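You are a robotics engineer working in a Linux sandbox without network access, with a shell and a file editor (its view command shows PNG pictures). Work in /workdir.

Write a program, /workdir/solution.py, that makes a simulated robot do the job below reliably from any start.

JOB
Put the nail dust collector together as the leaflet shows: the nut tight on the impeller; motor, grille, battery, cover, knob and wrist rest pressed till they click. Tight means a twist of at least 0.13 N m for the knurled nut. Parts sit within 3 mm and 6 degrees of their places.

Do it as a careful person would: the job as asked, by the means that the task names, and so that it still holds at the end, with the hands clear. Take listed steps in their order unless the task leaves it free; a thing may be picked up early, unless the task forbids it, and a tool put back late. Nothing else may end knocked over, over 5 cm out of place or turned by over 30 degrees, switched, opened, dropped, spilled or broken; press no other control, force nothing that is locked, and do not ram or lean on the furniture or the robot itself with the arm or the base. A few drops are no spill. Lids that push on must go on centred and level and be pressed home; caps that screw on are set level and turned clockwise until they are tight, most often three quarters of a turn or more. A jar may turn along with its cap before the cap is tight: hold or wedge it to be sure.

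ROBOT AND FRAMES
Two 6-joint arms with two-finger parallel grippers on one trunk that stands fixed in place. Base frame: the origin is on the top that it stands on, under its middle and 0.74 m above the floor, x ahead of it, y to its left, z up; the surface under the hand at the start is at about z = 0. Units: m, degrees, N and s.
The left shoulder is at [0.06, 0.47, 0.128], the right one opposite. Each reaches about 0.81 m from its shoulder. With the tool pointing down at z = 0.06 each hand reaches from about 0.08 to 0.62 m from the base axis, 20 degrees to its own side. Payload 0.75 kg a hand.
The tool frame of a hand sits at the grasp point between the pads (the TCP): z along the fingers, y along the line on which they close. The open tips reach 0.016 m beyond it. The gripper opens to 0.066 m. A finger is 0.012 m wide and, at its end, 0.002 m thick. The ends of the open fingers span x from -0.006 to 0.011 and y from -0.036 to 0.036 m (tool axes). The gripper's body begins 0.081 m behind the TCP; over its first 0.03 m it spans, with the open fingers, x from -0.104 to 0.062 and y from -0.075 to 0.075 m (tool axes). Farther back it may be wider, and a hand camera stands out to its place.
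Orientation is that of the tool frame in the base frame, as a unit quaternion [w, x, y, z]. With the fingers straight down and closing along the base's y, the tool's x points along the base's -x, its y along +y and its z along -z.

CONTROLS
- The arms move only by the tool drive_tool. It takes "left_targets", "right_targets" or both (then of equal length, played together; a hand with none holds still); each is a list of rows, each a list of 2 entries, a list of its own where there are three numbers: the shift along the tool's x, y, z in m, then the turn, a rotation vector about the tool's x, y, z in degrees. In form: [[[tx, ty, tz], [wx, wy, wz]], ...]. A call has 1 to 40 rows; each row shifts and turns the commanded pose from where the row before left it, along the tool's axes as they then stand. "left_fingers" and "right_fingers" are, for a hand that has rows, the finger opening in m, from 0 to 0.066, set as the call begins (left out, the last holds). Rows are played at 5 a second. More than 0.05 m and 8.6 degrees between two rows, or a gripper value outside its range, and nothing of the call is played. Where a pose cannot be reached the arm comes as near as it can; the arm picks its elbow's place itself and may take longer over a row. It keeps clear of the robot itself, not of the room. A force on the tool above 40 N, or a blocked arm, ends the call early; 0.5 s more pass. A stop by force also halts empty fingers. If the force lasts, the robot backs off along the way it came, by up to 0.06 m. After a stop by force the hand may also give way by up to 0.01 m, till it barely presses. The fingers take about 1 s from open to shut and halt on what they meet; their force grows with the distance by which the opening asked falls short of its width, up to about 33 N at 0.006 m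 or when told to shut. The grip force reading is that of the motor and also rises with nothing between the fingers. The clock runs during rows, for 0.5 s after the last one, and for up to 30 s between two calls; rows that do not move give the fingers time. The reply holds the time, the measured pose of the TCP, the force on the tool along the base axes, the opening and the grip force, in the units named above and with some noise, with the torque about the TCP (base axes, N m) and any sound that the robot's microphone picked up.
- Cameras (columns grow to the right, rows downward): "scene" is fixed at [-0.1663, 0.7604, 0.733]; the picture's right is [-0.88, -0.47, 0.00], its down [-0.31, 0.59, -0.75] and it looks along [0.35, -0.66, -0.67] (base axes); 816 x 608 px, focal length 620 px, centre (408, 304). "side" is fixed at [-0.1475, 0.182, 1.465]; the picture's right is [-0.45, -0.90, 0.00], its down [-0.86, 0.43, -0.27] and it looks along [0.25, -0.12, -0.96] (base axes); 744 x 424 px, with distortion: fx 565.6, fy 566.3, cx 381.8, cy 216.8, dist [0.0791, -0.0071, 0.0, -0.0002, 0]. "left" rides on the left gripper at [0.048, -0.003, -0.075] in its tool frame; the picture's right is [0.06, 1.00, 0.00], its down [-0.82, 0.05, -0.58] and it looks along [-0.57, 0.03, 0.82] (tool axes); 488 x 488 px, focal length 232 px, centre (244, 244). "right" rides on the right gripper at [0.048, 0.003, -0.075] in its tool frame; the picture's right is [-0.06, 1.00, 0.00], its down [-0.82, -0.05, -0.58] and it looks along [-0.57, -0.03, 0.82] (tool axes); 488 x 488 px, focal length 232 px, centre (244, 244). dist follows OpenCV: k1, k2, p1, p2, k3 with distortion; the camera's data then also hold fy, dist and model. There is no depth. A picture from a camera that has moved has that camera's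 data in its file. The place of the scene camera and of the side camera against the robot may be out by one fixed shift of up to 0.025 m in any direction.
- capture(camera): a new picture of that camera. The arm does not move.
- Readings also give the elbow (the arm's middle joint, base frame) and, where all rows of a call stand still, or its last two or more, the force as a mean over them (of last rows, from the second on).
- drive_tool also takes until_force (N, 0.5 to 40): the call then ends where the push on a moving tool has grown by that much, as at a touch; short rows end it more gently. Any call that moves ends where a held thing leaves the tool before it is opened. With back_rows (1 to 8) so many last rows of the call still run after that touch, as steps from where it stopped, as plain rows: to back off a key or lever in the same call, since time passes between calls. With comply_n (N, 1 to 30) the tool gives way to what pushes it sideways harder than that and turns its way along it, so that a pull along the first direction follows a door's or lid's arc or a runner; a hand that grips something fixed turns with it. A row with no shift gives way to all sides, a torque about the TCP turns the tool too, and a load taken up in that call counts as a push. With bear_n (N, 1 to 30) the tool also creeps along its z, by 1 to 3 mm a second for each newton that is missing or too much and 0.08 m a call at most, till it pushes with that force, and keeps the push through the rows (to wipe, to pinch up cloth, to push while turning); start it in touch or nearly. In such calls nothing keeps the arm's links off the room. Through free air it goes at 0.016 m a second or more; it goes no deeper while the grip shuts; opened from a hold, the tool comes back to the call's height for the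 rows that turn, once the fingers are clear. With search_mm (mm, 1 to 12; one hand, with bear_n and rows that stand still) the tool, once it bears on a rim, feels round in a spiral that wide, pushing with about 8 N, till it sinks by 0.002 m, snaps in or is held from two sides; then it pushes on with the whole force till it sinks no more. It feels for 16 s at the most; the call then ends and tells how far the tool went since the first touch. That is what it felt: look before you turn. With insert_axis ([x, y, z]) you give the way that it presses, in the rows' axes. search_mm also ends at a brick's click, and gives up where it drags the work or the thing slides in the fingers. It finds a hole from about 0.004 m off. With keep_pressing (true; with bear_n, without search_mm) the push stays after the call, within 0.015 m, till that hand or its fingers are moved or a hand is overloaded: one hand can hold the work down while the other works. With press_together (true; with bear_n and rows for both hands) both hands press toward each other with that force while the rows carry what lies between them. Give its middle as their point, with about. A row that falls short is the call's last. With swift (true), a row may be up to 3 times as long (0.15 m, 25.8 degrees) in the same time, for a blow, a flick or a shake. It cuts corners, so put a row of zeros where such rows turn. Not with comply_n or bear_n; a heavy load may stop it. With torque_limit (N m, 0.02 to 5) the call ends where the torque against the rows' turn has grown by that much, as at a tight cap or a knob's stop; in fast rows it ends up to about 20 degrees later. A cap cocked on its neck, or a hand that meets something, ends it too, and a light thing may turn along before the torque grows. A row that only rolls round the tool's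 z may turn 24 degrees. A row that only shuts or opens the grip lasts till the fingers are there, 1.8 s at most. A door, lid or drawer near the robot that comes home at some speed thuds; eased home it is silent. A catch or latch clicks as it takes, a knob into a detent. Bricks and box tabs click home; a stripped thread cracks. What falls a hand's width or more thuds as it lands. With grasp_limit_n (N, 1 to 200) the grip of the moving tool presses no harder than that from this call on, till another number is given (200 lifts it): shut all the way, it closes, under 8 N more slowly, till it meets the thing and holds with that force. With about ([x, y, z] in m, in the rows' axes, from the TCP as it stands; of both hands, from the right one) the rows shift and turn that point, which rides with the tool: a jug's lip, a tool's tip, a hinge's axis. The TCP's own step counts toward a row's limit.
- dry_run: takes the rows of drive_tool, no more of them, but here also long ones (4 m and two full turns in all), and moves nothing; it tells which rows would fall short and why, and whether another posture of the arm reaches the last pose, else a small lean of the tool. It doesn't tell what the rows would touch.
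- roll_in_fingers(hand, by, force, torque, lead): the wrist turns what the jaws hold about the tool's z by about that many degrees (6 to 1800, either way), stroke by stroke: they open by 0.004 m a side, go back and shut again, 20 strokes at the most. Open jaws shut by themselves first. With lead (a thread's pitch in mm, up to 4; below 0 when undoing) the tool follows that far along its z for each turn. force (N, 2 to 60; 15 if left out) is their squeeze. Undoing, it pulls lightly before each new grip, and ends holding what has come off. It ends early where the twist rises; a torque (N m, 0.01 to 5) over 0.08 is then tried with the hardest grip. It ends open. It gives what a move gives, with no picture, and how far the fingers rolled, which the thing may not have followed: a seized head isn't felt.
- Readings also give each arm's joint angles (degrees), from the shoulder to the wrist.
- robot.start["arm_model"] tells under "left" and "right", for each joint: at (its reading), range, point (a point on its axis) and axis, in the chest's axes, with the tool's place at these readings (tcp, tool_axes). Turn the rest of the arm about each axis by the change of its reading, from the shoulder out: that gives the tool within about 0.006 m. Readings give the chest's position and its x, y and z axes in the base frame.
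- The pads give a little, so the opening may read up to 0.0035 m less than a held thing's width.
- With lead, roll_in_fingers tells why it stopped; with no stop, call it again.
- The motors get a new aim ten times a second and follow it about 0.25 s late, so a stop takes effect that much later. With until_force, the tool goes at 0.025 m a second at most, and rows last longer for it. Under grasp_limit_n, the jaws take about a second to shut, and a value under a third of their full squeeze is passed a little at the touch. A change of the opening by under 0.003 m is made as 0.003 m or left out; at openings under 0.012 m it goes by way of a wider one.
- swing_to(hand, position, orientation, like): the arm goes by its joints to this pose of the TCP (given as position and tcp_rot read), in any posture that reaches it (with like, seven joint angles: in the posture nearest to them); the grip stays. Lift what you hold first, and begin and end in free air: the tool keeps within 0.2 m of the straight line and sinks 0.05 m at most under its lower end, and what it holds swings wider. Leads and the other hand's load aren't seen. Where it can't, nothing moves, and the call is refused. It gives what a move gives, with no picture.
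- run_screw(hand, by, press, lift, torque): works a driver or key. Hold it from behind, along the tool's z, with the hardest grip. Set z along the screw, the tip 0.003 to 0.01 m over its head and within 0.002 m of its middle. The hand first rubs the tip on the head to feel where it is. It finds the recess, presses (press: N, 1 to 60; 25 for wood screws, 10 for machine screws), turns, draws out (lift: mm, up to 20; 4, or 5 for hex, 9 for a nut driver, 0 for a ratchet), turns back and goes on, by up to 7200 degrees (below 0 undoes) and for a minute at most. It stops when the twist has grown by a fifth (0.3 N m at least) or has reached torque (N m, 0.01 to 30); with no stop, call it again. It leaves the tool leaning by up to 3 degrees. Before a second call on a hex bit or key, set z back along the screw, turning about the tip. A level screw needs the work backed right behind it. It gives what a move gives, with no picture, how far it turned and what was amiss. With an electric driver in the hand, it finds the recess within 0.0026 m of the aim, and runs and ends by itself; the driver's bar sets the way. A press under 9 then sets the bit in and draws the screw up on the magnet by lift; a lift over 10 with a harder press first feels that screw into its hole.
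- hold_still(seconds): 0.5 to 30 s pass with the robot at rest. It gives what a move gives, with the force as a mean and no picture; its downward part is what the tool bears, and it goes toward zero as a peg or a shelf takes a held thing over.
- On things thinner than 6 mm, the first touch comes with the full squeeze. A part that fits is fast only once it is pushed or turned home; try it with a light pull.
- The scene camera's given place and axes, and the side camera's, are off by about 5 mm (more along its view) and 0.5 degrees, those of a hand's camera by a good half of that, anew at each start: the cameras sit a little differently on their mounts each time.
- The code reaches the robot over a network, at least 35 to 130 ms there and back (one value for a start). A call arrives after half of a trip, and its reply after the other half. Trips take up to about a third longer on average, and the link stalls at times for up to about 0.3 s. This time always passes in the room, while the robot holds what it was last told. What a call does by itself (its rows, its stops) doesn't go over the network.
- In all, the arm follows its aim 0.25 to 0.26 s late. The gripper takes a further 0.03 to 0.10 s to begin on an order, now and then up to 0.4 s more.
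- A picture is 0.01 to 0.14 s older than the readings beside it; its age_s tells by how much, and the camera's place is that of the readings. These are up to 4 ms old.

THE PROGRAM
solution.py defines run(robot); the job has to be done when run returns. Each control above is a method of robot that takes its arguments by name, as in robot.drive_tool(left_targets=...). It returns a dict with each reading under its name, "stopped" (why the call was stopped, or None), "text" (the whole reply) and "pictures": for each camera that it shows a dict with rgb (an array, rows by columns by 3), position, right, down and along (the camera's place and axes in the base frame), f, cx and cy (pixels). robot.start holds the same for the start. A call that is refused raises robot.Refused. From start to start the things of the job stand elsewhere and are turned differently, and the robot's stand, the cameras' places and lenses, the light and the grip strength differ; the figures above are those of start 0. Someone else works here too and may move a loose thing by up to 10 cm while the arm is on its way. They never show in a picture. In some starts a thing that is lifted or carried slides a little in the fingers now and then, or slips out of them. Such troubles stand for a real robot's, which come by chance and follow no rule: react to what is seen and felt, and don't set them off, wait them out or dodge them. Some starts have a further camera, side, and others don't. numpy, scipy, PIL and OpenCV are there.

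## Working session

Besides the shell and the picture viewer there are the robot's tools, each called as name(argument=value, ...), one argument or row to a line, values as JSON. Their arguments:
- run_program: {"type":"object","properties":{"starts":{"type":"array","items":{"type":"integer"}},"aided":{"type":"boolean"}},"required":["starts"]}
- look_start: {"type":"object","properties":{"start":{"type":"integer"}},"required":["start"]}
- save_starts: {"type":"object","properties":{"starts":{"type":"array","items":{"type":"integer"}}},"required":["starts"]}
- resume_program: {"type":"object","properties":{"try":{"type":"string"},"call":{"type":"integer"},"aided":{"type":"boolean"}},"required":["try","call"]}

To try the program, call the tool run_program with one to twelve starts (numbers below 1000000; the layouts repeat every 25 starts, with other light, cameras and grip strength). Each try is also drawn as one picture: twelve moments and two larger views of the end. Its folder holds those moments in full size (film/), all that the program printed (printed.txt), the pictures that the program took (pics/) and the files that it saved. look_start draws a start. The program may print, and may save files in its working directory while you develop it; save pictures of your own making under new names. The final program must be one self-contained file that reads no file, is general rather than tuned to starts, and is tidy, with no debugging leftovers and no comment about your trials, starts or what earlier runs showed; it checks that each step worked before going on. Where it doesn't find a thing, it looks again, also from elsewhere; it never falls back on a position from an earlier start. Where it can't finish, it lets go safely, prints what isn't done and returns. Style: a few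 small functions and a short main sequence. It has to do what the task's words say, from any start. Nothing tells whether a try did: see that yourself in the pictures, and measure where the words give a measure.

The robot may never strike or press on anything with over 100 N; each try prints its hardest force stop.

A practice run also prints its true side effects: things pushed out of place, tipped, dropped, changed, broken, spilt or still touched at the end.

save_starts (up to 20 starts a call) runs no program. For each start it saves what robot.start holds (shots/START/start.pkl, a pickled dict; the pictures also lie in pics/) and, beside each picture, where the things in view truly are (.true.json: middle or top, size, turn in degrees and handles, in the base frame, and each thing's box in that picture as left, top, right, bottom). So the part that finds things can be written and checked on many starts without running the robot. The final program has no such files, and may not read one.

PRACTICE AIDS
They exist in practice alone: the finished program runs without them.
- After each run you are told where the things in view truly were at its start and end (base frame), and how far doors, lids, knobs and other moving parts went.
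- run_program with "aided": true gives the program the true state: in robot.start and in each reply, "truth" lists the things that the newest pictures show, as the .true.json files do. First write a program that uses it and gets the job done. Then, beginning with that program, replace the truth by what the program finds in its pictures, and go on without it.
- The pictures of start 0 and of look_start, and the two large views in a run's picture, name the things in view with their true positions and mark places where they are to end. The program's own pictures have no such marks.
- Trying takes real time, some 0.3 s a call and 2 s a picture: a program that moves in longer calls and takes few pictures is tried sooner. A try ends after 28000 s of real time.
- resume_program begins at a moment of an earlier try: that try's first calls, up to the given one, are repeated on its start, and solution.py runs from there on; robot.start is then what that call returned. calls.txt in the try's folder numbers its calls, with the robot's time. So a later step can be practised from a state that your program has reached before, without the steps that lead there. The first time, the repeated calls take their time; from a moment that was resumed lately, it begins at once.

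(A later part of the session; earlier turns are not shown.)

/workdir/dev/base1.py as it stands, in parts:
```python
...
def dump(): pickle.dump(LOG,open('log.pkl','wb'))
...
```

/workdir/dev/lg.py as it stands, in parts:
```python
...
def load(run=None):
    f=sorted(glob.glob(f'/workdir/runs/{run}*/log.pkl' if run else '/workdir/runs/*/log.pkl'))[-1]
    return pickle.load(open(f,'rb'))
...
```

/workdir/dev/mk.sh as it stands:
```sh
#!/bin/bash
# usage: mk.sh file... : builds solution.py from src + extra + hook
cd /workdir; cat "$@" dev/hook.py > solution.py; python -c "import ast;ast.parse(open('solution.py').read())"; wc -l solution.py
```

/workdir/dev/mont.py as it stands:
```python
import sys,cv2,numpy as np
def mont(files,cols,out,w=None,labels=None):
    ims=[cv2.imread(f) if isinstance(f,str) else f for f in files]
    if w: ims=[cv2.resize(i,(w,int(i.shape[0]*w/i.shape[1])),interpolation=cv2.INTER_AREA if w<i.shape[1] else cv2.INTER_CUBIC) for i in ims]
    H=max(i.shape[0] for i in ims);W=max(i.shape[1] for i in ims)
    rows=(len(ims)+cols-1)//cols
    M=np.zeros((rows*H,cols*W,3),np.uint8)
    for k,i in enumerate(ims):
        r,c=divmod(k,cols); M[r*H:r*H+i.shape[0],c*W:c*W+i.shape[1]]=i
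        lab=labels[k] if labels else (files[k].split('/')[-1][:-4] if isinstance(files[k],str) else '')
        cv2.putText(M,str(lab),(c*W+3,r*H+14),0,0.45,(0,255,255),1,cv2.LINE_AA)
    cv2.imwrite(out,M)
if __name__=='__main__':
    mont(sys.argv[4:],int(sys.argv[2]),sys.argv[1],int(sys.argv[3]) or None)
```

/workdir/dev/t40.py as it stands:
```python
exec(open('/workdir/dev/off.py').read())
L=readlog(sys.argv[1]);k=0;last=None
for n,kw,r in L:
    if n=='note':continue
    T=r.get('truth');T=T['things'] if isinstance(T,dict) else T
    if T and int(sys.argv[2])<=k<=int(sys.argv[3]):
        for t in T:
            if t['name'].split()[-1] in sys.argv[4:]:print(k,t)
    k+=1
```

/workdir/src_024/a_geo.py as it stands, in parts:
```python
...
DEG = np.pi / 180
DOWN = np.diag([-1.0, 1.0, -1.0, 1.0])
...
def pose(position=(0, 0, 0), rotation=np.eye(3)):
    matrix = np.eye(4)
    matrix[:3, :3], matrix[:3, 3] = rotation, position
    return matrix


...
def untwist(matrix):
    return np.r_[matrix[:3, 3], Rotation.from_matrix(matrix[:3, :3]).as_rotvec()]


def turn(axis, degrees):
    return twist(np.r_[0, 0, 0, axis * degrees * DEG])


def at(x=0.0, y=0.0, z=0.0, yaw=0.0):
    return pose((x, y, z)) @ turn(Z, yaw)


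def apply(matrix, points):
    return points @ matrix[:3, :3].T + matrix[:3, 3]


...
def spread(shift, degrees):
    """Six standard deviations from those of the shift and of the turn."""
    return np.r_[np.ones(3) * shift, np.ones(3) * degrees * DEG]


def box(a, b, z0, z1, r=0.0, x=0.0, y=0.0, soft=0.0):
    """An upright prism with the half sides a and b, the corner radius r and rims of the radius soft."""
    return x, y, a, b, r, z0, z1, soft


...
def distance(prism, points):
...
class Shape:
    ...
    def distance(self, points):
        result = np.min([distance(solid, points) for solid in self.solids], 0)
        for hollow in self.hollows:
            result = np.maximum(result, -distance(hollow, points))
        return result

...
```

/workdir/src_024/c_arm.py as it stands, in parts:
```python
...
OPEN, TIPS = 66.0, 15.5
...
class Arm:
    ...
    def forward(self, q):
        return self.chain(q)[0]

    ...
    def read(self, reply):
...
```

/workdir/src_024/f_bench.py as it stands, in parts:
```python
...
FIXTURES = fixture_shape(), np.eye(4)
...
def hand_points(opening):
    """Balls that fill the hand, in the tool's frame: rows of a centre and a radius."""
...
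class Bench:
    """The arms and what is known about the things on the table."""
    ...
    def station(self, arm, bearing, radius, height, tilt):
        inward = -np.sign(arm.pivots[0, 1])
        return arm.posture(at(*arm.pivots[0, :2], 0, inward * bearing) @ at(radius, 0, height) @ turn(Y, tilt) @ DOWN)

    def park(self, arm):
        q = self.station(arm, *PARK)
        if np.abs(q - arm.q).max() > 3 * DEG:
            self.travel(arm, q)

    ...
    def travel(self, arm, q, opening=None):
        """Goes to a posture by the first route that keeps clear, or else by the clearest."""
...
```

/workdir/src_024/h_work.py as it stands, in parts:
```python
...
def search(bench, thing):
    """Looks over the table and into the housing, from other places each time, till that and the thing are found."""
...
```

```bash
cd /workdir && cat dev/off.py dev/calls.py; python3 dev/calls.py 024_start17 140 190
```

```text
import sys,pickle,time,glob,os;sys.path.insert(0,'/workdir/dev')
exec(''.join(open(f).read() for f in sorted(glob.glob('/workdir/src/[a-y]_*.py'))))
np.set_printoptions(precision=2,suppress=True,linewidth=170)
from mont import mont
class Stub:
    Refused=Exception
class Lazy(View):
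    def __init__(s,arm,p):
        s.arm,s.q,s.opening,s.pic=arm,arm.q.copy(),arm.opening,p;s.rgb=p['rgb'];s.focal,s.centre=p['f'],np.array([p['cx'],p['cy']])-.5
    @property
    @lru_cache(40)
    def free(s):return s.mask()
def readlog(name):
    f=open(f'/workdir/runs/{name}/log.pkl','rb');L=[]
    while True:
        try:x=pickle.load(f)
        except Exception:break
        if isinstance(x,list):return x
        L.append(x)
    return L
def loadrun(name):
    L=readlog(name);r=Stub();r.start=L[0][2]
    arms={s:Arm(r,s) for s in('left','right')};views=[]
    if 'pictures' in r.start and r.start['left_width']>.06:
        for a in arms.values():a.mount=fit_mount(View(a,r.start['pictures'][a.side]))[0]
    n=0
    for k,(name,kw,rep) in enumerate(L[1:],1):
        if name!='note':n+=1
        if name=='capture':
            a=arms[kw['camera']];p=rep['pictures'][a.side];v=Lazy(a,p);v.call=n;v.tag=L[k+1][1].get('tag') if k+1<len(L) else None;v.truth=rep.get('truth');views.append(v)
        elif rep and 'left_position' in rep:
            for a in arms.values():a.read(rep)
    return L,arms,views
def truth(n):
    out={}
    import json
    for f in glob.glob(f'/workdir/shots/{n%25}/pics/*.true.json'):
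        for t in json.load(open(f))['things']:out[t['name'].split()[-1].replace('pack','battery')]=(np.array(t['centre'])*1e3,t['yaw'])
    return out
def bgr(v):return np.uint8(v.rgb[...,::-1]).copy()
def draw(v,items,z=2,crop=None,others=()):
    im=cv2.resize(bgr(v),None,fx=z,fy=z,interpolation=cv2.INTER_CUBIC);U=[]
    for shape,T in items:
        S=v.visible(shape,T,others)
        if not len(S):continue
        u=v.project(apply(inv(v.camera)@T,S[:,:3]));U.append(u)
        for p in u:cv2.circle(im,tuple(np.round(((p+.5)*z-.5)*8).astype(int)),9,(0,0,255),-1,cv2.LINE_AA,3)
    if crop and U:
        u=np.vstack(U);h=int(max(crop,(u.max(0)-u.min(0)).max()/2+8));h=min(h,244);m=np.clip(((u.min(0)+u.max(0))/2).astype(int),h,488-h);im=im[(m[1]-h)*z:(m[1]+h)*z,(m[0]-h)*z:(m[0]+h)*z]
    return im
def load007(n):
    L,arms,V=loadrun(f'007_start{n}');o,H=pickle.load(open('/workdir/dev/cal007.pkl','rb'))[n]
    for s,a in arms.items():a.offset=o[s]
    return arms,V,H
N007=(0,1,3,4,7,14,17,20,21,23)
def ba(build,p0,free,items,rounds=(4,3,2,2),show=True):
    """items: [view,frame,body,slack,others]; frame is the prior mean"""
    p=dict(p0);xs=[np.zeros(6) if len(it)<6 else it[5] for it in items];nf=len(free)
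    for reach in rounds:
        sh=build(**p);A=np.eye(nf)*.05;b=np.zeros(nf);blocks=[];ms=[]
        for it,x in zip(items,xs):
            v,F,B,slack,oth=it[:5];place=F@twist(x)@B;eye=apply(inv(place),v.camera[:3,3]);S=sh.outline(eye)
            vis=v.visible(sh,place,oth);idx=np.array([np.flatnonzero((S==r).all(1))[0] for r in vis],int)
            if len(idx)<12:blocks.append(None);continue
            C=inv(v.camera)@F;e,n,w=v.edges(moved(C@twist(x)@B,S[idx]),reach,2.)
            f=lambda S,x:((v.project(apply(C@twist(x)@B,S[idx,:3]))-e)*n).sum(1)
            r=f(S,x);cols=[]
            for k in free:
                for h in(1e-4,-1e-4):
                    S2=build(**{**p,k:p[k]+h}).outline(eye)
                    if len(S2)==len(S):break
                cols.append((f(S2,x)-r)/h)
            Jp=np.array(cols).T;Jx=np.array([(f(S,x+np.eye(6)[i]*1e-5)-r)/1e-5 for i in range(6)]).T
            W=w/((.3+.15*reach**1.3)**2+(2*r)**2);Hxx=Jx.T*W@Jx+np.diag(slack**-2.);Hpx=Jp.T*W@Jx;gx=Jx.T*W@r+x/slack**2;Hi=inv(Hxx)
            A+=Jp.T*W@Jp-Hpx@Hi@Hpx.T;b+=Jp.T*W@r-Hpx@Hi@gx;blocks.append((Hi,Hpx,gx));ms.append(np.mean(np.sqrt(w)*np.exp(-(r/.9)**2)))
        d=-np.linalg.solve(A,b)*1.3;p.update({k:p[k]+x for k,x in zip(free,d)})
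        xs=[x if bl is None else x-1.3*bl[0]@(bl[2]+bl[1].T@d/1.3) for x,bl in zip(xs,blocks)]
    if show:print(len(items),' '.join(f'{k}={p[k]:.2f}({s:.2f})' for k,s in zip(free,np.sqrt(np.diag(inv(A))))),'match',np.percentile(ms,[10,50,90]))
    return p,[it[1]@twist(x)@it[2] for it,x in zip(items,xs)]
def replay(name):
    """views with notes attached, calibrated arms"""
    L,arms,V=loadrun(name);c=[l[1] for l in L if l[0]=='note' and l[1]['tag'] in('cal','resume')]
    base=0
    if c and c[0]['tag']=='cal':
        for a,o,m in zip(arms.values(),c[0]['o'],c[0]['m']):a.offset=o;a.mount=m
    elif c:
        base=c[0]['mark']['call']
        for a,d in zip(arms.values(),c[0]['mark']['arms']):a.offset=d['offset'];a.mount=d['mount'];a.hue=d['hue']
    it=iter(V);v=None;nm=''
    for n,kw,rep in L[1:]:
        if n=='capture':v=next(it);v.notes={};v.call+=base;v.name=nm
        elif n=='note' and v is not None:
            v.notes[kw['tag']]=kw;nm=v.name=kw.get('name',nm)
    return L,arms,V
KIT={t.name:t for t in kit()}
def show(v,z=1,crop=None):
    it=[];n=v.notes;lab=f'{v.call} {v.name}'
    if 'measure' in n:it.append((KIT[v.name].shape,n['measure']['place']));lab+=f" m{n['measure']['match']:.2f}"
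    if 'load' in n:it.append((KIT[v.name].shape,v.tool@n['load']['grip']));lab+=f" l{n['load']['match']:.2f}"
    im=draw(v,it,z,crop if 'housing' not in n else None)
    if 'housing' in n:
        S=v.visible(KIT['housing'].shape,n['housing']['place'],it);lab+=f" h{n['housing']['match']:.2f}"
        for p in v.project(apply(inv(v.camera)@n['housing']['place'],S[:,:3])):cv2.circle(im,tuple(np.round(((p+.5)*z-.5)*8).astype(int)),9,(255,0,255),-1,cv2.LINE_AA,3)
    return im,lab+' '+' '.join(k for k in n if k not in('measure','load','housing'))
def sheet(V,cols=4,w=400,out='/workdir/dev/m.png',z=2,crop=None):
    r=[show(v,z,crop) for v in V];mont([x[0] for x in r],cols,out,w,[x[1] for x in r])
def note(*a,**k):pass
def say(*a):print(*a)
exec(open('/workdir/dev/off.py').read())
L,arms,V=replay(sys.argv[1]);lo,hi=int(sys.argv[2]),int(sys.argv[3]);k=0;t=0
for n,kw,r in L[1:]:
    if n=='note':
        if lo<=k<=hi:
            if kw['tag']=='load':g=gap(kw['prior'],kw['grip']);print('    load',kw['name'],'m%.2f'%kw['match'],g[:3].round(1),(g[3:]/DEG).round(1))
            elif kw['tag'] in('measure','housing'):g=gap(kw['prior'],kw['place']);print('   ',kw['tag'],kw.get('name',''),'m%.2f'%kw['match'],kw['place'][:3,3].round(1),g[:3].round(1),(g[3:]/DEG).round(1),kw.get('shown',''))
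            else:print('   ',kw['tag'],{a:(b.round(2) if isinstance(b,np.ndarray) else b) for a,b in kw.items() if a!='tag' and not(isinstance(b,np.ndarray) and b.ndim>1) and not isinstance(b,list)})
        continue
    k+=1
    if n=='drive_tool':
        s='left' if 'left_targets' in kw else 'right';a=arms[s];a.read(r)
        if lo<=k<=hi:print(k,s[0],len(kw[s+'_targets']),'%.1fs'%(r['time']-t),'tips',apply(a.tool,TIPS*Z).round(1),'z',(a.tool[:2,2]/DEG).round(1),'q5',round(a.q[5]/DEG),'F',a.force,'T',r[s+'_wrist_torque'][2],'o',round(a.opening,1),r[s+'_grip_force'],*[f'{x}={np.round(y,3)}' for x,y in kw.items() if 'targets' not in x and x!='insert_axis'],(r.get('heard') or '')[:30],(r['stopped'] or '')[:100])
        t=r['time']
140 r 12 3.1s tips [ 217.3 -447.7   26.3] z [ 0.1 -0.3] q5 -29 F [0.9, -0.1, 2.8] T 0.05 o 33.5 0.1 right_fingers=0.034 grasp_limit_n=200  
    measure nut m0.66 [ 216.1 -447.7    0.8] [-0.2  0.  -0.7] [-0.  0. -0.] 
142 r 8 2.3s tips [ 217.1 -447.2   19.9] z [ 0.  -0.1] q5 -28 F [0.5, -1.9, 2.4] T 0.05 o 33.5 0.0  
143 r 8 2.2s tips [ 216.1 -445.5    3.8] z [0.  0.1] q5 -28 F [1.4, 1.1, 0.5] T -0.07 o 33.5 0.1  
    measure nut m0.63 [ 216.  -447.5    0. ] [-0.1  0.2 -0.8] [ 0.  0. -0.] 
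    pick {'name': 'nut', 'err': array([ 0.75, -1.55, -0.99, -0.  , -0.  ,  0.  ])}
145 r 6 2.2s tips [ 215.9 -445.6    3.5] z [ 0. -0.] q5 -28 F [-0.9, -1.1, 6.2] T -0.12 o 22.3 33.0 right_fingers=0.0 grasp_limit_n=200  
    load nut m0.74 [-0.6 -0.   0.4] [-0.   0.1  0. ]
147 r 13 3.3s tips [ 215.2 -444.   108.4] z [0.  0.3] q5 -28 F [0.0, -0.9, -4.2] T 0.04 o 22.3 32.9  
    load nut m0.79 [-0.3 -0.1  0.7] [0.  0.2 0. ]
149 r 21 5.0s tips [293. -70.  96.] z [-0.2 -1.5] q5 -1 F [-2.9, -5.6, -1.1] T 0.0 o 22.3 32.7  
    load nut m0.77 [-0.1 -0.   0.5] [-0. -0.  0.]
    housing  m0.87 [ 310.8 -100.1    0. ] [-0.2 -0.3  0.1] [ 0.   0.1 -0.1] 114
151 r 8 2.4s tips [291.4 -68.4  62.3] z [0.5 0.9] q5 0 F [0.3, 0.3, 3.6] T 0.02 o 22.3 33.3  
    load nut m0.65 [-0.2  0.   0.3] [-0.   0.2 -0. ]
    housing  m0.82 [310.7 -99.9   0.1] [-0.1  0.1  0. ] [ 0.2  0.1 -0.1] 85
153 r 8 2.4s tips [287.5 -66.9  59.6] z [0.7 1.3] q5 1 F [-0.2, 1.6, 1.9] T -0.09 o 22.3 32.7  
154 r 8 2.2s tips [287.6 -67.5  57.5] z [0.5 1.3] q5 0 F [0.5, 0.9, 2.0] T -0.1 o 22.3 32.8  
    load nut m0.65 [ 0.2 -0.1 -0.8] [ 0.1 -0.7  0. ]
    housing  m0.81 [310.6 -99.8   0.1] [-0.1  0.1  0.1] [-0.1 -0.1 -0.1] 79
156 r 8 2.4s tips [287.8 -66.8  57.5] z [0.5 1.6] q5 0 F [-0.2, 0.9, 0.0] T 0.0 o 22.3 32.9  
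157 r 8 2.2s tips [287.9 -68.3  54.7] z [0.3 0.6] q5 1 F [-0.1, 0.3, 2.2] T -0.06 o 22.3 33.4  
158 r 8 2.1s tips [286.4 -68.2  54.9] z [-0.   0.5] q5 0 F [-1.6, -3.3, -0.5] T 0.01 o 22.3 32.9  
159 r 8 2.2s tips [287.2 -67.2  55. ] z [0.1 0.7] q5 0 F [-1.1, -1.7, 0.1] T 0.01 o 22.3 32.8  
160 r 5 1.6s tips [287.2 -68.2  49.5] z [-0.1  0.1] q5 0 F [-2.2, -3.0, 6.5] T 0.0 o 22.3 33.3  
    load nut m0.67 [ 0.1  0.  -0.2] [ 0.1 -0.2 -0. ]
    housing  m0.83 [ 310.9 -100.     0.4] [ 0.3 -0.2  0.3] [-0.2 -0.1  0.1] 75
162 r 5 1.8s tips [287.6 -68.5  52.5] z [0.1 0.2] q5 0 F [2.1, 4.3, -2.1] T -0.01 o 22.3 33.0  
    load nut m0.59 [ 0.1  0.  -0.2] [ 0.1 -0.1 -0. ]
    housing  m0.81 [ 311.  -100.1    0.4] [ 0.  -0.  -0.1] [0.  0.1 0.1] 77
164 r 8 2.5s tips [291.4 -66.9  55.7] z [0.2 0.3] q5 0 F [0.3, 1.0, 2.7] T -0.07 o 22.3 32.5  
165 r 8 2.2s tips [291.8 -68.2  55.7] z [ 0.2 -0. ] q5 0 F [-0.5, -0.1, -0.1] T -0.03 o 22.3 32.4  
    load nut m0.66 [ 0.2 -0.1 -0.7] [ 0.1 -0.1  0. ]
    housing  m0.82 [ 310.6 -100.     0.3] [-0.4  0.  -0.1] [ 0.1  0.  -0.2] 81
167 r 8 2.4s tips [292.  -67.8  53.2] z [-0.4  0.4] q5 0 F [-0.9, -0.7, 1.4] T -0.09 o 22.3 33.4  
168 r 8 2.2s tips [291.6 -68.2  53.2] z [-0.6  0.3] q5 -1 F [-0.1, 0.6, -0.5] T -0.01 o 22.3 33.3  
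169 r 5 1.5s tips [290.9 -69.3  45.2] z [-0.9 -0.6] q5 -1 F [-2.6, -3.4, 4.3] T -0.03 o 22.3 32.9 pop 
    load nut m0.73 [-0.1  0.1  0.7] [ 0.1  0.1 -0. ]
    housing  m0.81 [ 310.6 -100.3    0.3] [ 0.1 -0.2 -0. ] [-0.1 -0.1  0. ] 70
    tap {'name': 'nut', 'way': array([-0.2 , -0.4 , -3.97]), 'spot': array([-0.03, -0.03,  0.  ])}
171 r 11 3.1s tips [290.7 -69.   43.9] z [-1.1 -0.7] q5 -1 F [-2.2, -3.6, 5.2] T 0.01 o 22.3 32.7  
172 r 11 2.7s tips [289.8 -70.4  35.7] z [-1.6 -1.5] q5 -1 F [2.0, 3.3, -0.6] T -0.03 o 22.3 32.8  
173 r 11 2.8s tips [289.7 -70.5  35.5] z [-1.6 -1.5] q5 -1 F [0.3, 1.4, 0.4] T -0.03 o 22.3 33.1  
174 r 12 5.0s tips [289.5 -70.5  35.8] z [-1.6 -1.5] q5 45 F [1.3, 1.5, 0.3] T 0.08 o 22.3 17.7 torque_limit=0.1 right_fingers=0.0 grasp_limit_n=18  
175 r 6 1.8s tips [289.8 -70.5  36. ] z [-1.6 -1.5] q5 45 F [1.0, 1.5, -0.9] T 0.0 o 22.3 32.1 right_fingers=0.0 grasp_limit_n=200 snap 
176 r 13 3.5s tips [290.3 -70.5  36.2] z [-1.4 -1.5] q5 -44 F [0.3, 0.9, -0.8] T -0.07 o 34.2 0.1 right_fingers=0.034 grasp_limit_n=200  
177 r 6 2.6s tips [290.3 -70.6  36.2] z [-1.4 -1.5] q5 -45 F [0.9, 1.1, -0.2] T 0.01 o 23.0 5.1 right_fingers=0.0 grasp_limit_n=4  
178 r 12 4.1s tips [289.6 -70.3  36.2] z [-1.6 -1.5] q5 45 F [0.7, 2.5, 4.0] T 0.09 o 23.0 5.8 torque_limit=0.1 right_fingers=0.0 grasp_limit_n=7  
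179 r 13 4.4s tips [289.6 -70.6  36.2] z [-1.6 -1.5] q5 -44 F [-1.0, -0.8, 0.2] T -0.05 o 33.8 0.1 right_fingers=0.034 grasp_limit_n=200  
180 r 6 2.5s tips [289.9 -70.6  36.2] z [-1.6 -1.3] q5 -45 F [1.0, 1.5, 2.0] T 0.01 o 23.0 6.3 right_fingers=0.0 grasp_limit_n=4  
181 r 12 4.6s tips [289.6 -70.3  35.8] z [-1.5 -1.3] q5 45 F [1.2, 0.9, 4.6] T 0.15 o 23.0 6.0 torque_limit=0.1 right_fingers=0.0 grasp_limit_n=7  
182 r 13 4.2s tips [290.  -70.4  34.9] z [-1.4 -1.3] q5 -44 F [-2.1, -0.5, -0.1] T -0.04 o 33.8 0.0 right_fingers=0.034 grasp_limit_n=200  
183 r 6 2.6s tips [290.  -70.7  35. ] z [-1.5 -1.4] q5 -45 F [-1.7, -1.7, 0.4] T -0.04 o 23.4 3.2 right_fingers=0.0 grasp_limit_n=4  
184 r 12 4.2s tips [290.5 -70.1  34.1] z [-1.4 -1.2] q5 45 F [1.7, 1.3, 2.9] T 0.1 o 23.4 6.2 torque_limit=0.1 right_fingers=0.0 grasp_limit_n=7  
185 r 13 3.4s tips [290.4 -70.4  33.9] z [-1.4 -1.3] q5 -44 F [-0.7, 0.1, 0.3] T -0.07 o 34.6 0.0 right_fingers=0.034 grasp_limit_n=200  
186 r 6 2.6s tips [290.1 -71.1  33.9] z [-1.5 -1.4] q5 -45 F [-1.2, -2.0, 2.9] T 0.01 o 23.4 3.5 right_fingers=0.0 grasp_limit_n=4  
187 r 12 4.5s tips [289.4 -70.4  33.3] z [-1.6 -1.3] q5 45 F [-1.3, -1.6, 3.6] T 0.05 o 23.4 6.3 torque_limit=0.1 right_fingers=0.0 grasp_limit_n=7  
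188 r 13 3.5s tips [290.1 -69.9  32.7] z [-1.4 -1.3] q5 -44 F [-2.3, -3.9, 0.3] T -0.08 o 34.2 0.0 right_fingers=0.034 grasp_limit_n=200  
189 r 6 2.6s tips [289.9 -69.8  32.7] z [-1.4 -1.3] q5 -45 F [-1.2, -2.4, 1.8] T -0.01 o 23.4 3.5 right_fingers=0.0 grasp_limit_n=4  
190 r 12 5.0s tips [291.1 -70.   31.6] z [-1.3 -1.1] q5 45 F [1.0, 1.2, 3.9] T 0.12 o 23.4 6.4 torque_limit=0.1 right_fingers=0.0 grasp_limit_n=7  
```

```bash
cd /workdir && cat > dev/x_guard.py <<'EOF'


def run(robot):
    import re
    bench = Bench(robot)
    arm = bench.arms[1]
    bench.park(bench.arms[0])
    bench.travel(arm, bench.station(arm, 20, 280, 160, 0), OPEN)
    base = at(*arm.pivots[0, :2], 0, 20)
    out = []
    shown = 0
    for z in (4, 34):
      for tilt, side in [(0, 0), (12, 0), (24, 0), (0, 12), (0, -12)] if z == 4 else [(0, 0)]:
        for yaw in range(-165, 166, 15) if (tilt, side) == (0, 0) else range(-150, 151, 30):
            def tool(r, z=z):
                return base @ at(r, 0, z, yaw) @ turn(Y, tilt) @ turn(X, side) @ DOWN @ at(-2.5, 0, -TIPS)
            here = arm.forward(arm.aim) @ arm.excess
            radii = np.arange(225, 88, -3.6)
            poses = [tool(260, 120), tool(230)] + [tool(r) for r in radii[:38]]
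            rows = []
            for p in poses:
                rows.append((untwist(inv(here) @ p) / spread(1000, 1)).round(5).reshape(2, 3).tolist()); here = p
            try:
                r = robot.dry_run(right_targets=rows)
            except robot.Refused as e:
                print('refused', e); continue
            out.append((z, tilt, side, yaw, poses, r['text']))
            if shown < 3:
                print(yaw, r['text'][:600]); shown += 1
    pickle.dump(out, open('guard.pkl', 'wb'))
EOF
dev/mk.sh src/[a-i]*.py dev/x_guard.py; python3 dev/t40.py 024_start17 170 430 housing nut | head -40
```

```text
1601 solution.py
170 {'name': 'knurled nut', 'centre': [0.29, -0.07, 0.046], 'size': [0.024, 0.024, 0.009], 'yaw': 15.0, 'tilt': 0, 'foot_top_z': [0.042, 0.051]}
170 {'name': 'dust collector housing', 'centre': [0.31, -0.1, 0.041], 'size': [0.21, 0.19, 0.081], 'yaw': -90.0, 'tilt': 0, 'foot_top_z': [0.0, 0.081]}
171 {'name': 'knurled nut', 'centre': [0.29, -0.07, 0.046], 'size': [0.024, 0.024, 0.009], 'yaw': 15.0, 'tilt': 0, 'foot_top_z': [0.042, 0.051]}
171 {'name': 'dust collector housing', 'centre': [0.31, -0.1, 0.041], 'size': [0.21, 0.19, 0.081], 'yaw': -90.0, 'tilt': 0, 'foot_top_z': [0.0, 0.081]}
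172 {'name': 'knurled nut', 'centre': [0.29, -0.07, 0.047], 'size': [0.024, 0.024, 0.009], 'yaw': 15.0, 'tilt': 0, 'foot_top_z': [0.042, 0.051]}
172 {'name': 'dust collector housing', 'centre': [0.31, -0.1, 0.041], 'size': [0.21, 0.19, 0.081], 'yaw': -90.0, 'tilt': 0, 'foot_top_z': [0.0, 0.081]}
173 {'name': 'knurled nut', 'centre': [0.289, -0.07, 0.047], 'size': [0.024, 0.024, 0.009], 'yaw': 15.0, 'tilt': 0, 'foot_top_z': [0.042, 0.051]}
173 {'name': 'dust collector housing', 'centre': [0.31, -0.1, 0.041], 'size': [0.21, 0.19, 0.081], 'yaw': -90.0, 'tilt': 0, 'foot_top_z': [0.0, 0.081]}
174 {'name': 'knurled nut', 'centre': [0.289, -0.07, 0.047], 'size': [0.024, 0.024, 0.009], 'yaw': -31.0, 'tilt': 2, 'foot_top_z': [0.042, 0.052]}
174 {'name': 'dust collector housing', 'centre': [0.31, -0.1, 0.041], 'size': [0.21, 0.19, 0.081], 'yaw': -90.0, 'tilt': 0, 'foot_top_z': [0.0, 0.081]}
175 {'name': 'knurled nut', 'centre': [0.29, -0.07, 0.047], 'size': [0.024, 0.024, 0.009], 'yaw': -31.0, 'tilt': 0, 'foot_top_z': [0.042, 0.051]}
175 {'name': 'dust collector housing', 'centre': [0.31, -0.1, 0.041], 'size': [0.21, 0.19, 0.081], 'yaw': -90.0, 'tilt': 0, 'foot_top_z': [0.0, 0.081]}
176 {'name': 'knurled nut', 'centre': [0.29, -0.07, 0.047], 'size': [0.024, 0.024, 0.009], 'yaw': -31.0, 'tilt': 0, 'foot_top_z': [0.042, 0.051]}
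176 {'name': 'dust collector housing', 'centre': [0.31, -0.1, 0.041], 'size': [0.21, 0.19, 0.081], 'yaw': -90.0, 'tilt': 0, 'foot_top_z': [0.0, 0.081]}
177 {'name': 'knurled nut', 'centre': [0.29, -0.07, 0.047], 'size': [0.024, 0.024, 0.009], 'yaw': -31.0, 'tilt': 0, 'foot_top_z': [0.042, 0.051]}
177 {'name': 'dust collector housing', 'centre': [0.31, -0.1, 0.041], 'size': [0.21, 0.19, 0.081], 'yaw': -90.0, 'tilt': 0, 'foot_top_z': [0.0, 0.081]}
178 {'name': 'knurled nut', 'centre': [0.29, -0.07, 0.046], 'size': [0.024, 0.024, 0.009], 'yaw': -119.0, 'tilt': 0, 'foot_top_z': [0.042, 0.051]}
178 {'name': 'dust collector housing', 'centre': [0.31, -0.1, 0.041], 'size': [0.21, 0.19, 0.081], 'yaw': -90.0, 'tilt': 0, 'foot_top_z': [0.0, 0.081]}
179 {'name': 'knurled nut', 'centre': [0.29, -0.07, 0.046], 'size': [0.024, 0.024, 0.009], 'yaw': -120.0, 'tilt': 0, 'foot_top_z': [0.042, 0.051]}
179 {'name': 'dust collector housing', 'centre': [0.31, -0.1, 0.041], 'size': [0.21, 0.19, 0.081], 'yaw': -90.0, 'tilt': 0, 'foot_top_z': [0.0, 0.081]}
180 {'name': 'knurled nut', 'centre': [0.29, -0.07, 0.046], 'size': [0.024, 0.024, 0.009], 'yaw': -120.0, 'tilt': 0, 'foot_top_z': [0.042, 0.051]}
180 {'name': 'dust collector housing', 'centre': [0.31, -0.1, 0.041], 'size': [0.21, 0.19, 0.081], 'yaw': -90.0, 'tilt': 0, 'foot_top_z': [0.0, 0.081]}
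181 {'name': 'knurled nut', 'centre': [0.29, -0.07, 0.046], 'size': [0.024, 0.024, 0.009], 'yaw': 151.0, 'tilt': 0, 'foot_top_z': [0.042, 0.051]}
181 {'name': 'dust collector housing', 'centre': [0.31, -0.1, 0.041], 'size': [0.21, 0.19, 0.081], 'yaw': -90.0, 'tilt': 0, 'foot_top_z': [0.0, 0.081]}
182 {'name': 'knurled nut', 'centre': [0.29, -0.07, 0.046], 'size': [0.024, 0.024, 0.009], 'yaw': 151.0, 'tilt': 0, 'foot_top_z': [0.042, 0.051]}
182 {'name': 'dust collector housing', 'centre': [0.31, -0.1, 0.041], 'size': [0.21, 0.19, 0.081], 'yaw': -90.0, 'tilt': 0, 'foot_top_z': [0.0, 0.081]}
183 {'name': 'knurled nut', 'centre': [0.29, -0.07, 0.046], 'size': [0.024, 0.024, 0.009], 'yaw': 151.0, 'tilt': 0, 'foot_top_z': [0.042, 0.051]}
183 {'name': 'dust collector housing', 'centre': [0.31, -0.1, 0.041], 'size': [0.21, 0.19, 0.081], 'yaw': -90.0, 'tilt': 0, 'foot_top_z': [0.0, 0.081]}
184 {'name': 'knurled nut', 'centre': [0.29, -0.07, 0.046], 'size': [0.024, 0.024, 0.009], 'yaw': 65.0, 'tilt': 0, 'foot_top_z': [0.041, 0.05]}
184 {'name': 'dust collector housing', 'centre': [0.31, -0.1, 0.041], 'size': [0.21, 0.19, 0.081], 'yaw': -90.0, 'tilt': 0, 'foot_top_z': [0.0, 0.081]}
185 {'name': 'knurled nut', 'centre': [0.29, -0.07, 0.046], 'size': [0.024, 0.024, 0.009], 'yaw': 64.0, 'tilt': 0, 'foot_top_z': [0.041, 0.05]}
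185 {'name': 'dust collector housing', 'centre': [0.31, -0.1, 0.041], 'size': [0.21, 0.19, 0.081], 'yaw': -90.0, 'tilt': 0, 'foot_top_z': [0.0, 0.081]}
186 {'name': 'knurled nut', 'centre': [0.29, -0.07, 0.046], 'size': [0.024, 0.024, 0.009], 'yaw': 64.0, 'tilt': 0, 'foot_top_z': [0.041, 0.05]}
186 {'name': 'dust collector housing', 'centre': [0.31, -0.1, 0.041], 'size': [0.21, 0.19, 0.081], 'yaw': -90.0, 'tilt': 0, 'foot_top_z': [0.0, 0.081]}
187 {'name': 'knurled nut', 'centre': [0.29, -0.07, 0.046], 'size': [0.024, 0.024, 0.009], 'yaw': -26.0, 'tilt': 0, 'foot_top_z': [0.041, 0.05]}
187 {'name': 'dust collector housing', 'centre': [0.31, -0.1, 0.041], 'size': [0.21, 0.19, 0.081], 'yaw': -90.0, 'tilt': 0, 'foot_top_z': [0.0, 0.081]}
188 {'name': 'knurled nut', 'centre': [0.29, -0.07, 0.046], 'size': [0.024, 0.024, 0.009], 'yaw': -27.0, 'tilt': 0, 'foot_top_z': [0.041, 0.05]}
188 {'name': 'dust collector housing', 'centre': [0.31, -0.1, 0.041], 'size': [0.21, 0.19, 0.081], 'yaw': -90.0, 'tilt': 0, 'foot_top_z': [0.0, 0.081]}
189 {'name': 'knurled nut', 'centre': [0.29, -0.07, 0.046], 'size': [0.024, 0.024, 0.009], 'yaw': -27.0, 'tilt': 0, 'foot_top_z': [0.041, 0.05]}
189 {'name': 'dust collector housing', 'centre': [0.31, -0.1, 0.041], 'size': [0.21, 0.19, 0.081], 'yaw': -90.0, 'tilt': 0, 'foot_top_z': [0.0, 0.081]}Traceback (most recent call last):
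  File "/workdir/dev/t40.py", line 8, in <module>
    if t['name'].split()[-1] in sys.argv[4:]:print(k,t)
                                             ~~~~~^^^^^
BrokenPipeError: [Errno 32] Broken pipe
```

run_program(
  starts=[17],
  aided=true,
)

```text
start 17: the program ran to its end; ended at 15 s after 92 calls; force stops 0; side effects: none; picture: runs/025_start17/film.png
truly, at the start (base frame, m): fan impeller middle [0.418, 0.146, 0.006], turned 8.0 degrees; pleated filter middle [0.196, 0.122, 0.013], turned 111.0 degrees; fan motor middle [0.476, -0.102, 0.015], turned 160.0 degrees; knurled nut middle [0.215, -0.447, 0.005], turned -9.0 degrees; intake grille middle [0.253, 0.295, 0.009], turned 4.0 degrees; battery pack middle [0.56, -0.35, 0.021], turned 1.0 degrees; battery cover middle [0.161, -0.347, 0.008], turned 65.0 degrees; fan knob middle [0.262, -0.465, 0.008], turned 34.0 degrees; wrist rest middle [0.346, -0.31, 0.013], turned -149.0 degrees; dust collector housing middle [0.31, -0.1, 0.041], turned -90.0 degrees; dust collector leaflet middle [0.647, -0.047, 0.133], turned -91.0 degrees
truly, at the end (base frame, m): fan impeller middle [0.418, 0.146, 0.006], turned 8.0 degrees; pleated filter middle [0.196, 0.122, 0.013], turned 111.0 degrees; fan motor middle [0.476, -0.102, 0.015], turned 160.0 degrees; knurled nut middle [0.215, -0.447, 0.005], turned -9.0 degrees; intake grille middle [0.253, 0.295, 0.009], turned 4.0 degrees; battery pack middle [0.56, -0.35, 0.021], turned 1.0 degrees; battery cover middle [0.161, -0.347, 0.008], turned 65.0 degrees; fan knob middle [0.262, -0.465, 0.008], turned 34.0 degrees; wrist rest middle [0.346, -0.31, 0.013], turned -149.0 degrees; dust collector housing middle [0.31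, -0.1, 0.041], turned -90.0 degrees
-165 right hand would fall short: row 23, 24, 25, 26, 27, 28, 29, 30, 31, 32, 33, 34, 35, 36, 37, 38, 39, 40 (row 23: the arm would meet the robot's body; short by 0.005 m and 0.0 degrees; no clear posture reaches the last pose from here)
-150 right hand would fall short: row 22, 23, 24, 25, 26, 27, 28, 29, 30, 31, 32, 33, 34, 35, 36, 37, 38, 39, 40 (row 22: the arm would meet the robot's body; short by 0.007 m and 0.0 degrees; no clear posture reaches the last pose from here)
-135 right hand would fall short: row 18, 19, 20, 21, 22, 23, 24, 25, 26, 27, 28, 29, 30, 31, 32, 33, 34, 35, 36, 37, 38, 39, 40 (row 18: the arm would meet the robot's body; short by 0.005 m and 0.0 degrees; no clear posture reaches the last pose from here)

calls 92 time 8 cpu 1 MB 107
```

```bash
cd /workdir && cat > dev/t80.py <<'EOF'
exec(open('/workdir/dev/off.py').read())
import re
out=pickle.load(open('/workdir/runs/025_start17/guard.pkl','rb'))
for z,tilt,side,yaw,poses,text in out:
    m=re.search(r'\(row (\d+): ([^;]*); short by ([\d.]+)',text)
    r=lambda p:norm(apply(p@at(2.5,0,TIPS),np.zeros(3))[:2]-(60,-470))
    if not m:print(z,tilt,side,yaw,'free');continue
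    k=int(m[1])-1
    # model
    cl=[ (FIXTURES[0].distance(apply(p,hand_points(OPEN)[:,:3]))-hand_points(OPEN)[:,3]).min() for p in poses[1:]]
    km=next((i+1 for i,c in enumerate(cl) if c<0.5),len(poses)-1)
    print(z,tilt,side,yaw,'limit %.0f'%(r(poses[k])+float(m[3])*1000),'model %.0f'%r(poses[km]),k,m[2][:50])
EOF
python3 dev/t80.py
```

```text
4 0 0 -165 limit 158 model 203 22 the arm would meet the robot's body
4 0 0 -150 limit 164 model 193 21 the arm would meet the robot's body
4 0 0 -135 limit 176 model 171 17 the arm would meet the robot's body
4 0 0 -120 limit 180 model 164 16 the arm would meet the robot's body
4 0 0 -105 limit 176 model 171 17 the arm would meet the robot's body
4 0 0 -90 limit 173 model 167 18 the arm would meet the robot's body
4 0 0 -75 limit 178 model 167 16 the arm would meet the robot's body
4 0 0 -60 limit 175 model 164 17 the arm would meet the robot's body
4 0 0 -45 limit 166 model 149 20 the arm would meet the robot's body
4 0 0 -30 limit 149 model 142 25 the arm would meet the robot's body
4 0 0 -15 limit 137 model 149 28 the arm would meet the robot's body
4 0 0 0 limit 133 model 149 29 the arm would meet the robot's body
4 0 0 15 limit 146 model 149 25 the arm would meet the robot's body
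4 0 0 30 limit 159 model 142 22 the arm would meet the robot's body
4 0 0 45 limit 172 model 149 18 the arm would meet the robot's body
4 0 0 60 limit 177 model 164 17 the arm would meet the robot's body
4 0 0 75 limit 176 model 167 17 the arm would meet the robot's body
4 0 0 90 limit 174 model 167 18 the arm would meet the robot's body
4 0 0 105 limit 179 model 171 16 the arm would meet the robot's body
4 0 0 120 limit 179 model 164 16 the arm would meet the robot's body
4 0 0 135 limit 170 model 171 19 the arm would meet the robot's body
4 0 0 150 limit 152 model 193 23 the arm would meet the robot's body
4 0 0 165 limit 161 model 203 21 the arm would meet the robot's body
4 12 0 -150 limit 178 model 207 16 the arm would meet the robot's body
4 12 0 -120 limit 184 model 178 15 the arm would meet the robot's body
4 12 0 -90 limit 173 model 167 18 the arm would meet the robot's body
4 12 0 -60 limit 164 model 146 20 the arm would meet the robot's body
4 12 0 -30 limit 138 model 124 28 the arm would meet the robot's body
4 12 0 0 limit 117 model 128 33 the arm would meet the robot's body
4 12 0 30 limit 145 model 124 25 the arm would meet the robot's body
4 12 0 60 limit 170 model 146 19 the arm would meet the robot's body
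4 12 0 90 limit 174 model 167 18 the arm would meet the robot's body
4 12 0 120 limit 187 model 178 14 the arm would meet the robot's body
4 12 0 150 limit 172 model 207 18 the arm would meet the robot's body
4 24 0 -150 limit 243 model 221 1 the arm would meet the robot's body
4 24 0 -120 limit 202 model 185 10 the arm would meet the robot's body
4 24 0 -90 limit 173 model 164 18 the arm would meet the robot's body
4 24 0 -60 limit 148 model 139 25 the arm would meet the robot's body
4 24 0 -30 limit 126 model 124 31 the arm would meet the robot's body
4 24 0 0 limit 109 model 103 36 the arm would meet the robot's body
4 24 0 30 limit 131 model 124 29 the arm would meet the robot's body
4 24 0 60 limit 159 model 139 22 the arm would meet the robot's body
4 24 0 90 limit 179 model 164 16 the arm would meet the robot's body
4 24 0 120 limit 206 model 185 9 the arm would meet the robot's body
4 24 0 150 limit 243 model 221 1 the arm would meet the robot's body
4 0 12 -150 limit 170 model 211 18 the arm would meet the robot's body
4 0 12 -120 limit 200 model 182 10 the arm would meet the robot's body
4 0 12 -90 limit 206 model 189 9 the arm would meet the robot's body
4 0 12 -60 limit 186 model 178 14 the arm would meet the robot's body
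4 0 12 -30 limit 154 model 157 23 the arm would meet the robot's body
4 0 12 0 limit 137 model 149 28 the arm would meet the robot's body
4 0 12 30 limit 156 model 131 22 the arm would meet the robot's body
4 0 12 60 limit 165 model 142 20 the arm would meet the robot's body
4 0 12 90 limit 158 model 146 22 the arm would meet the robot's body
4 0 12 120 limit 167 model 146 20 the arm would meet the robot's body
4 0 12 150 limit 152 model 167 24 the arm would meet the robot's body
4 0 -12 -150 limit 159 model 167 22 the arm would meet the robot's body
4 0 -12 -120 limit 166 model 146 20 the arm would meet the robot's body
4 0 -12 -90 limit 158 model 146 22 the arm would meet the robot's body
4 0 -12 -60 limit 164 model 142 20 the arm would meet the robot's body
4 0 -12 -30 limit 148 model 131 25 the arm would meet the robot's body
4 0 -12 0 limit 129 model 149 30 the arm would meet the robot's body
4 0 -12 30 limit 160 model 157 21 the arm would meet the robot's body
4 0 -12 60 limit 196 model 178 11 the arm would meet the robot's body
4 0 -12 90 limit 206 model 189 9 the arm would meet the robot's body
4 0 -12 120 limit 192 model 182 12 the arm would meet the robot's body
4 0 -12 150 limit 176 model 211 17 joint 6 at its end (1 is at the shoulder)
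34 0 0 -165 limit 143 model 203 26 the arm would meet the robot's body
34 0 0 -150 limit 154 model 193 23 the arm would meet the robot's body
34 0 0 -135 limit 168 model 171 19 the arm would meet the robot's body
34 0 0 -120 limit 172 model 164 18 the arm would meet the robot's body
34 0 0 -105 limit 171 model 171 18 the arm would meet the robot's body
34 0 0 -90 limit 170 model 167 19 the arm would meet the robot's body
34 0 0 -75 limit 170 model 167 18 the arm would meet the robot's body
34 0 0 -60 limit 164 model 164 20 the arm would meet the robot's body
34 0 0 -45 limit 154 model 149 23 the arm would meet the robot's body
34 0 0 -30 limit 140 model 142 27 the arm would meet the robot's body
34 0 0 -15 limit 128 model 149 30 the arm would meet the robot's body
34 0 0 0 limit 123 model 149 32 the arm would meet the robot's body
34 0 0 15 limit 135 model 149 28 the arm would meet the robot's body
34 0 0 30 limit 147 model 142 25 the arm would meet the robot's body
34 0 0 45 limit 163 model 149 21 the arm would meet the robot's body
34 0 0 60 limit 169 model 164 19 the arm would meet the robot's body
34 0 0 75 limit 170 model 167 18 the arm would meet the robot's body
34 0 0 90 limit 169 model 167 19 the arm would meet the robot's body
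34 0 0 105 limit 173 model 171 18 the arm would meet the robot's body
34 0 0 120 limit 170 model 164 19 the arm would meet the robot's body
34 0 0 135 limit 162 model 171 21 the arm would meet the robot's body
34 0 0 150 limit 146 model 193 25 the arm would meet the robot's body
34 0 0 165 limit 139 model 203 27 the arm would meet the robot's body
```

```bash
cd /workdir && cat > dev/t81.py <<'EOF'
exec(open('/workdir/dev/off.py').read())
import re
from scipy.optimize import minimize, differential_evolution
out=pickle.load(open('/workdir/runs/025_start17/guard.pkl','rb'))
D=[]
for z,tilt,side,yaw,poses,text in out:
    m=re.search(r'\(row (\d+): ([^;]*); short by ([\d.]+)',text)
    k=int(m[1])-1
    if 'joint' in m[2] or k<2: continue
    D.append(((z,tilt,side,yaw),at(z=0)@pose(np.array([np.cos(20*DEG),np.sin(20*DEG),0])*float(m[3])*1000)@poses[k]))
I=np.array([inv(p) for _,p in D])
def cl(x):
    a,b,x0,z0,z1,h0,h1,R,r=x
    P=np.array([(60,-470,h,1) for h in np.linspace(h0,h1,4)])
    return distance(box(a,b,z0,z1,r,x0),np.einsum('nij,kj->nki',I,P)[...,:3]).min(1)-R
def cost(x):
    c=cl(x);return np.mean(np.where(c>0,c*3,-c))
r=differential_evolution(cost,[(15,70),(50,100),(-20,20),(-220,-100),(-100,-40),(20,120),(100,260),(60,120),(0,15)],seed=1,maxiter=300,tol=1e-4)
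print(r.x,r.fun)
x=np.round(r.x)
for (k,_),c in zip(D,cl(x)):print(k,'%.0f'%c,end=' | ')
EOF
python3 dev/t81.py
```

```text
[  22.73   55.75   -1.01 -199.13  -40.06   60.86  131.85  119.06    3.12] 6.485178875613384
(4, 0, 0, -165) 7 | (4, 0, 0, -150) -0 | (4, 0, 0, -135) 2 | (4, 0, 0, -120) 0 | (4, 0, 0, -105) -3 | (4, 0, 0, -90) -2 | (4, 0, 0, -75) 0 | (4, 0, 0, -60) -0 | (4, 0, 0, -45) -2 | (4, 0, 0, -30) -7 | (4, 0, 0, -15) -6 | (4, 0, 0, 0) -6 | (4, 0, 0, 15) 3 | (4, 0, 0, 30) 2 | (4, 0, 0, 45) 4 | (4, 0, 0, 60) 2 | (4, 0, 0, 75) -1 | (4, 0, 0, 90) -1 | (4, 0, 0, 105) -0 | (4, 0, 0, 120) -1 | (4, 0, 0, 135) -4 | (4, 0, 0, 150) -11 | (4, 0, 0, 165) 10 | (4, 12, 0, -150) -15 | (4, 12, 0, -120) -8 | (4, 12, 0, -90) -2 | (4, 12, 0, -60) -4 | (4, 12, 0, -30) -5 | (4, 12, 0, 0) -9 | (4, 12, 0, 30) 1 | (4, 12, 0, 60) 2 | (4, 12, 0, 90) -1 | (4, 12, 0, 120) -6 | (4, 12, 0, 150) -20 | (4, 24, 0, -120) 1 | (4, 24, 0, -90) -1 | (4, 24, 0, -60) -11 | (4, 24, 0, -30) -5 | (4, 24, 0, 0) -6 | (4, 24, 0, 30) -0 | (4, 24, 0, 60) -0 | (4, 24, 0, 90) 4 | (4, 24, 0, 120) 5 | (4, 0, 12, -150) 2 | (4, 0, 12, -120) -4 | (4, 0, 12, -90) -0 | (4, 0, 12, -60) -13 | (4, 0, 12, -30) -5 | (4, 0, 12, 0) -1 | (4, 0, 12, 30) 3 | (4, 0, 12, 60) 1 | (4, 0, 12, 90) -4 | (4, 0, 12, 120) -1 | (4, 0, 12, 150) -8 | (4, 0, -12, -150) -1 | (4, 0, -12, -120) -2 | (4, 0, -12, -90) -4 | (4, 0, -12, -60) -0 | (4, 0, -12, -30) -5 | (4, 0, -12, 0) -9 | (4, 0, -12, 30) -0 | (4, 0, -12, 60) -4 | (4, 0, -12, 90) -0 | (4, 0, -12, 120) -12 | (34, 0, 0, -165) -8 | (34, 0, 0, -150) -9 | (34, 0, 0, -135) -6 | (34, 0, 0, -120) -7 | (34, 0, 0, -105) -7 | (34, 0, 0, -90) -5 | (34, 0, 0, -75) -7 | (34, 0, 0, -60) -11 | (34, 0, 0, -45) -14 | (34, 0, 0, -30) -16 | (34, 0, 0, -15) -15 | (34, 0, 0, 0) -15 | (34, 0, 0, 15) -8 |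 (34, 0, 0, 30) -9 | (34, 0, 0, 45) -6 | (34, 0, 0, 60) -7 | (34, 0, 0, 75) -7 | (34, 0, 0, 90) -6 | (34, 0, 0, 105) -5 | (34, 0, 0, 120) -10 | (34, 0, 0, 135) -12 | (34, 0, 0, 150) -17 | (34, 0, 0, 165) -11 | 
```

```bash
cd /workdir && grep -H -o "Trouble with the [a-z]*: [^.]*" runs/0[12]*/printed.txt | awk -F'[/:]' '{print $2": "$4":"$5}' | uniq -c | tail -60; ls runs | wc -l; ls runs | cut -c1-3 | uniq -c | tail -12
```

```text
      2 016_start0: Trouble with the nut: it lies askew in the fingers
      4 016_start0: Trouble with the nut: the fingers met something
      1 016_start0: Trouble with the nut: it lies askew in the fingers
      3 016_start0: Trouble with the nut: the fingers met something
      1 016_start11: Trouble with the nut: the fingers met something
      4 016_start11: Trouble with the cover: the fingers met something
      6 016_start11: Trouble with the cover: the right arm was stopped on its way
      2 016_start2: Trouble with the nut: it lies askew in the fingers
      1 016_start2: Trouble with the grille: the left arm was stopped on its way
     10 016_start2: Trouble with the rest: the housing is not where it was
     10 016_start7: Trouble with the filter: the housing is not where it was
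      1 018_start0: Trouble with the motor: it slipped out of the fingers
      1 021_start7: Trouble with the motor: it has been moved
      7 021_start7: Trouble with the motor: it does not stay where it is seen
      1 021_start9: Trouble with the motor: it is out of the right arm's reach
      3 021_start9: Trouble with the motor: it has been moved
      1 021_start9: Trouble with the motor: it does not stay where it is seen
      2 021_start9: Trouble with the motor: it has been moved
      1 022_start11: Trouble with the grille: it slipped out of the fingers
      1 022_start5: Trouble with the nut: the fingers find no hold on it
      1 022_start5: Trouble with the filter: it does not sit in its place
      1 022_start9: Trouble with the cover: it has been moved
      1 023_start1: Trouble with the grille: it slipped out of the fingers
      1 023_start13: Trouble with the motor: it has been moved
      1 023_start14: Trouble with the motor: it has been moved
      1 023_start2: Trouble with the motor: it has been moved
      1 024_start10: Trouble with the motor: it slipped out of the fingers
      1 024_start10: Trouble with the motor: it has been moved
      1 024_start10: Trouble with the rest: it slipped out of the fingers
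      1 024_start16: Trouble with the nut: it has been moved
      3 024_start17: Trouble with the nut: the right arm was held up
      1 024_start17: Trouble with the nut: the fingers find no hold on it
     10 024_start17: Trouble with the cover: the right arm was held up
      1 024_start19: Trouble with the filter: it has been moved
      1 024_start20: Trouble with the motor: it has been moved
      1 024_start20: Trouble with the motor: it lies askew in the fingers
71
      1 014
      1 015
      4 016
      1 017
      2 018
      1 019
      3 020
     12 021
      6 022
      8 023
      8 024
      1 025
```

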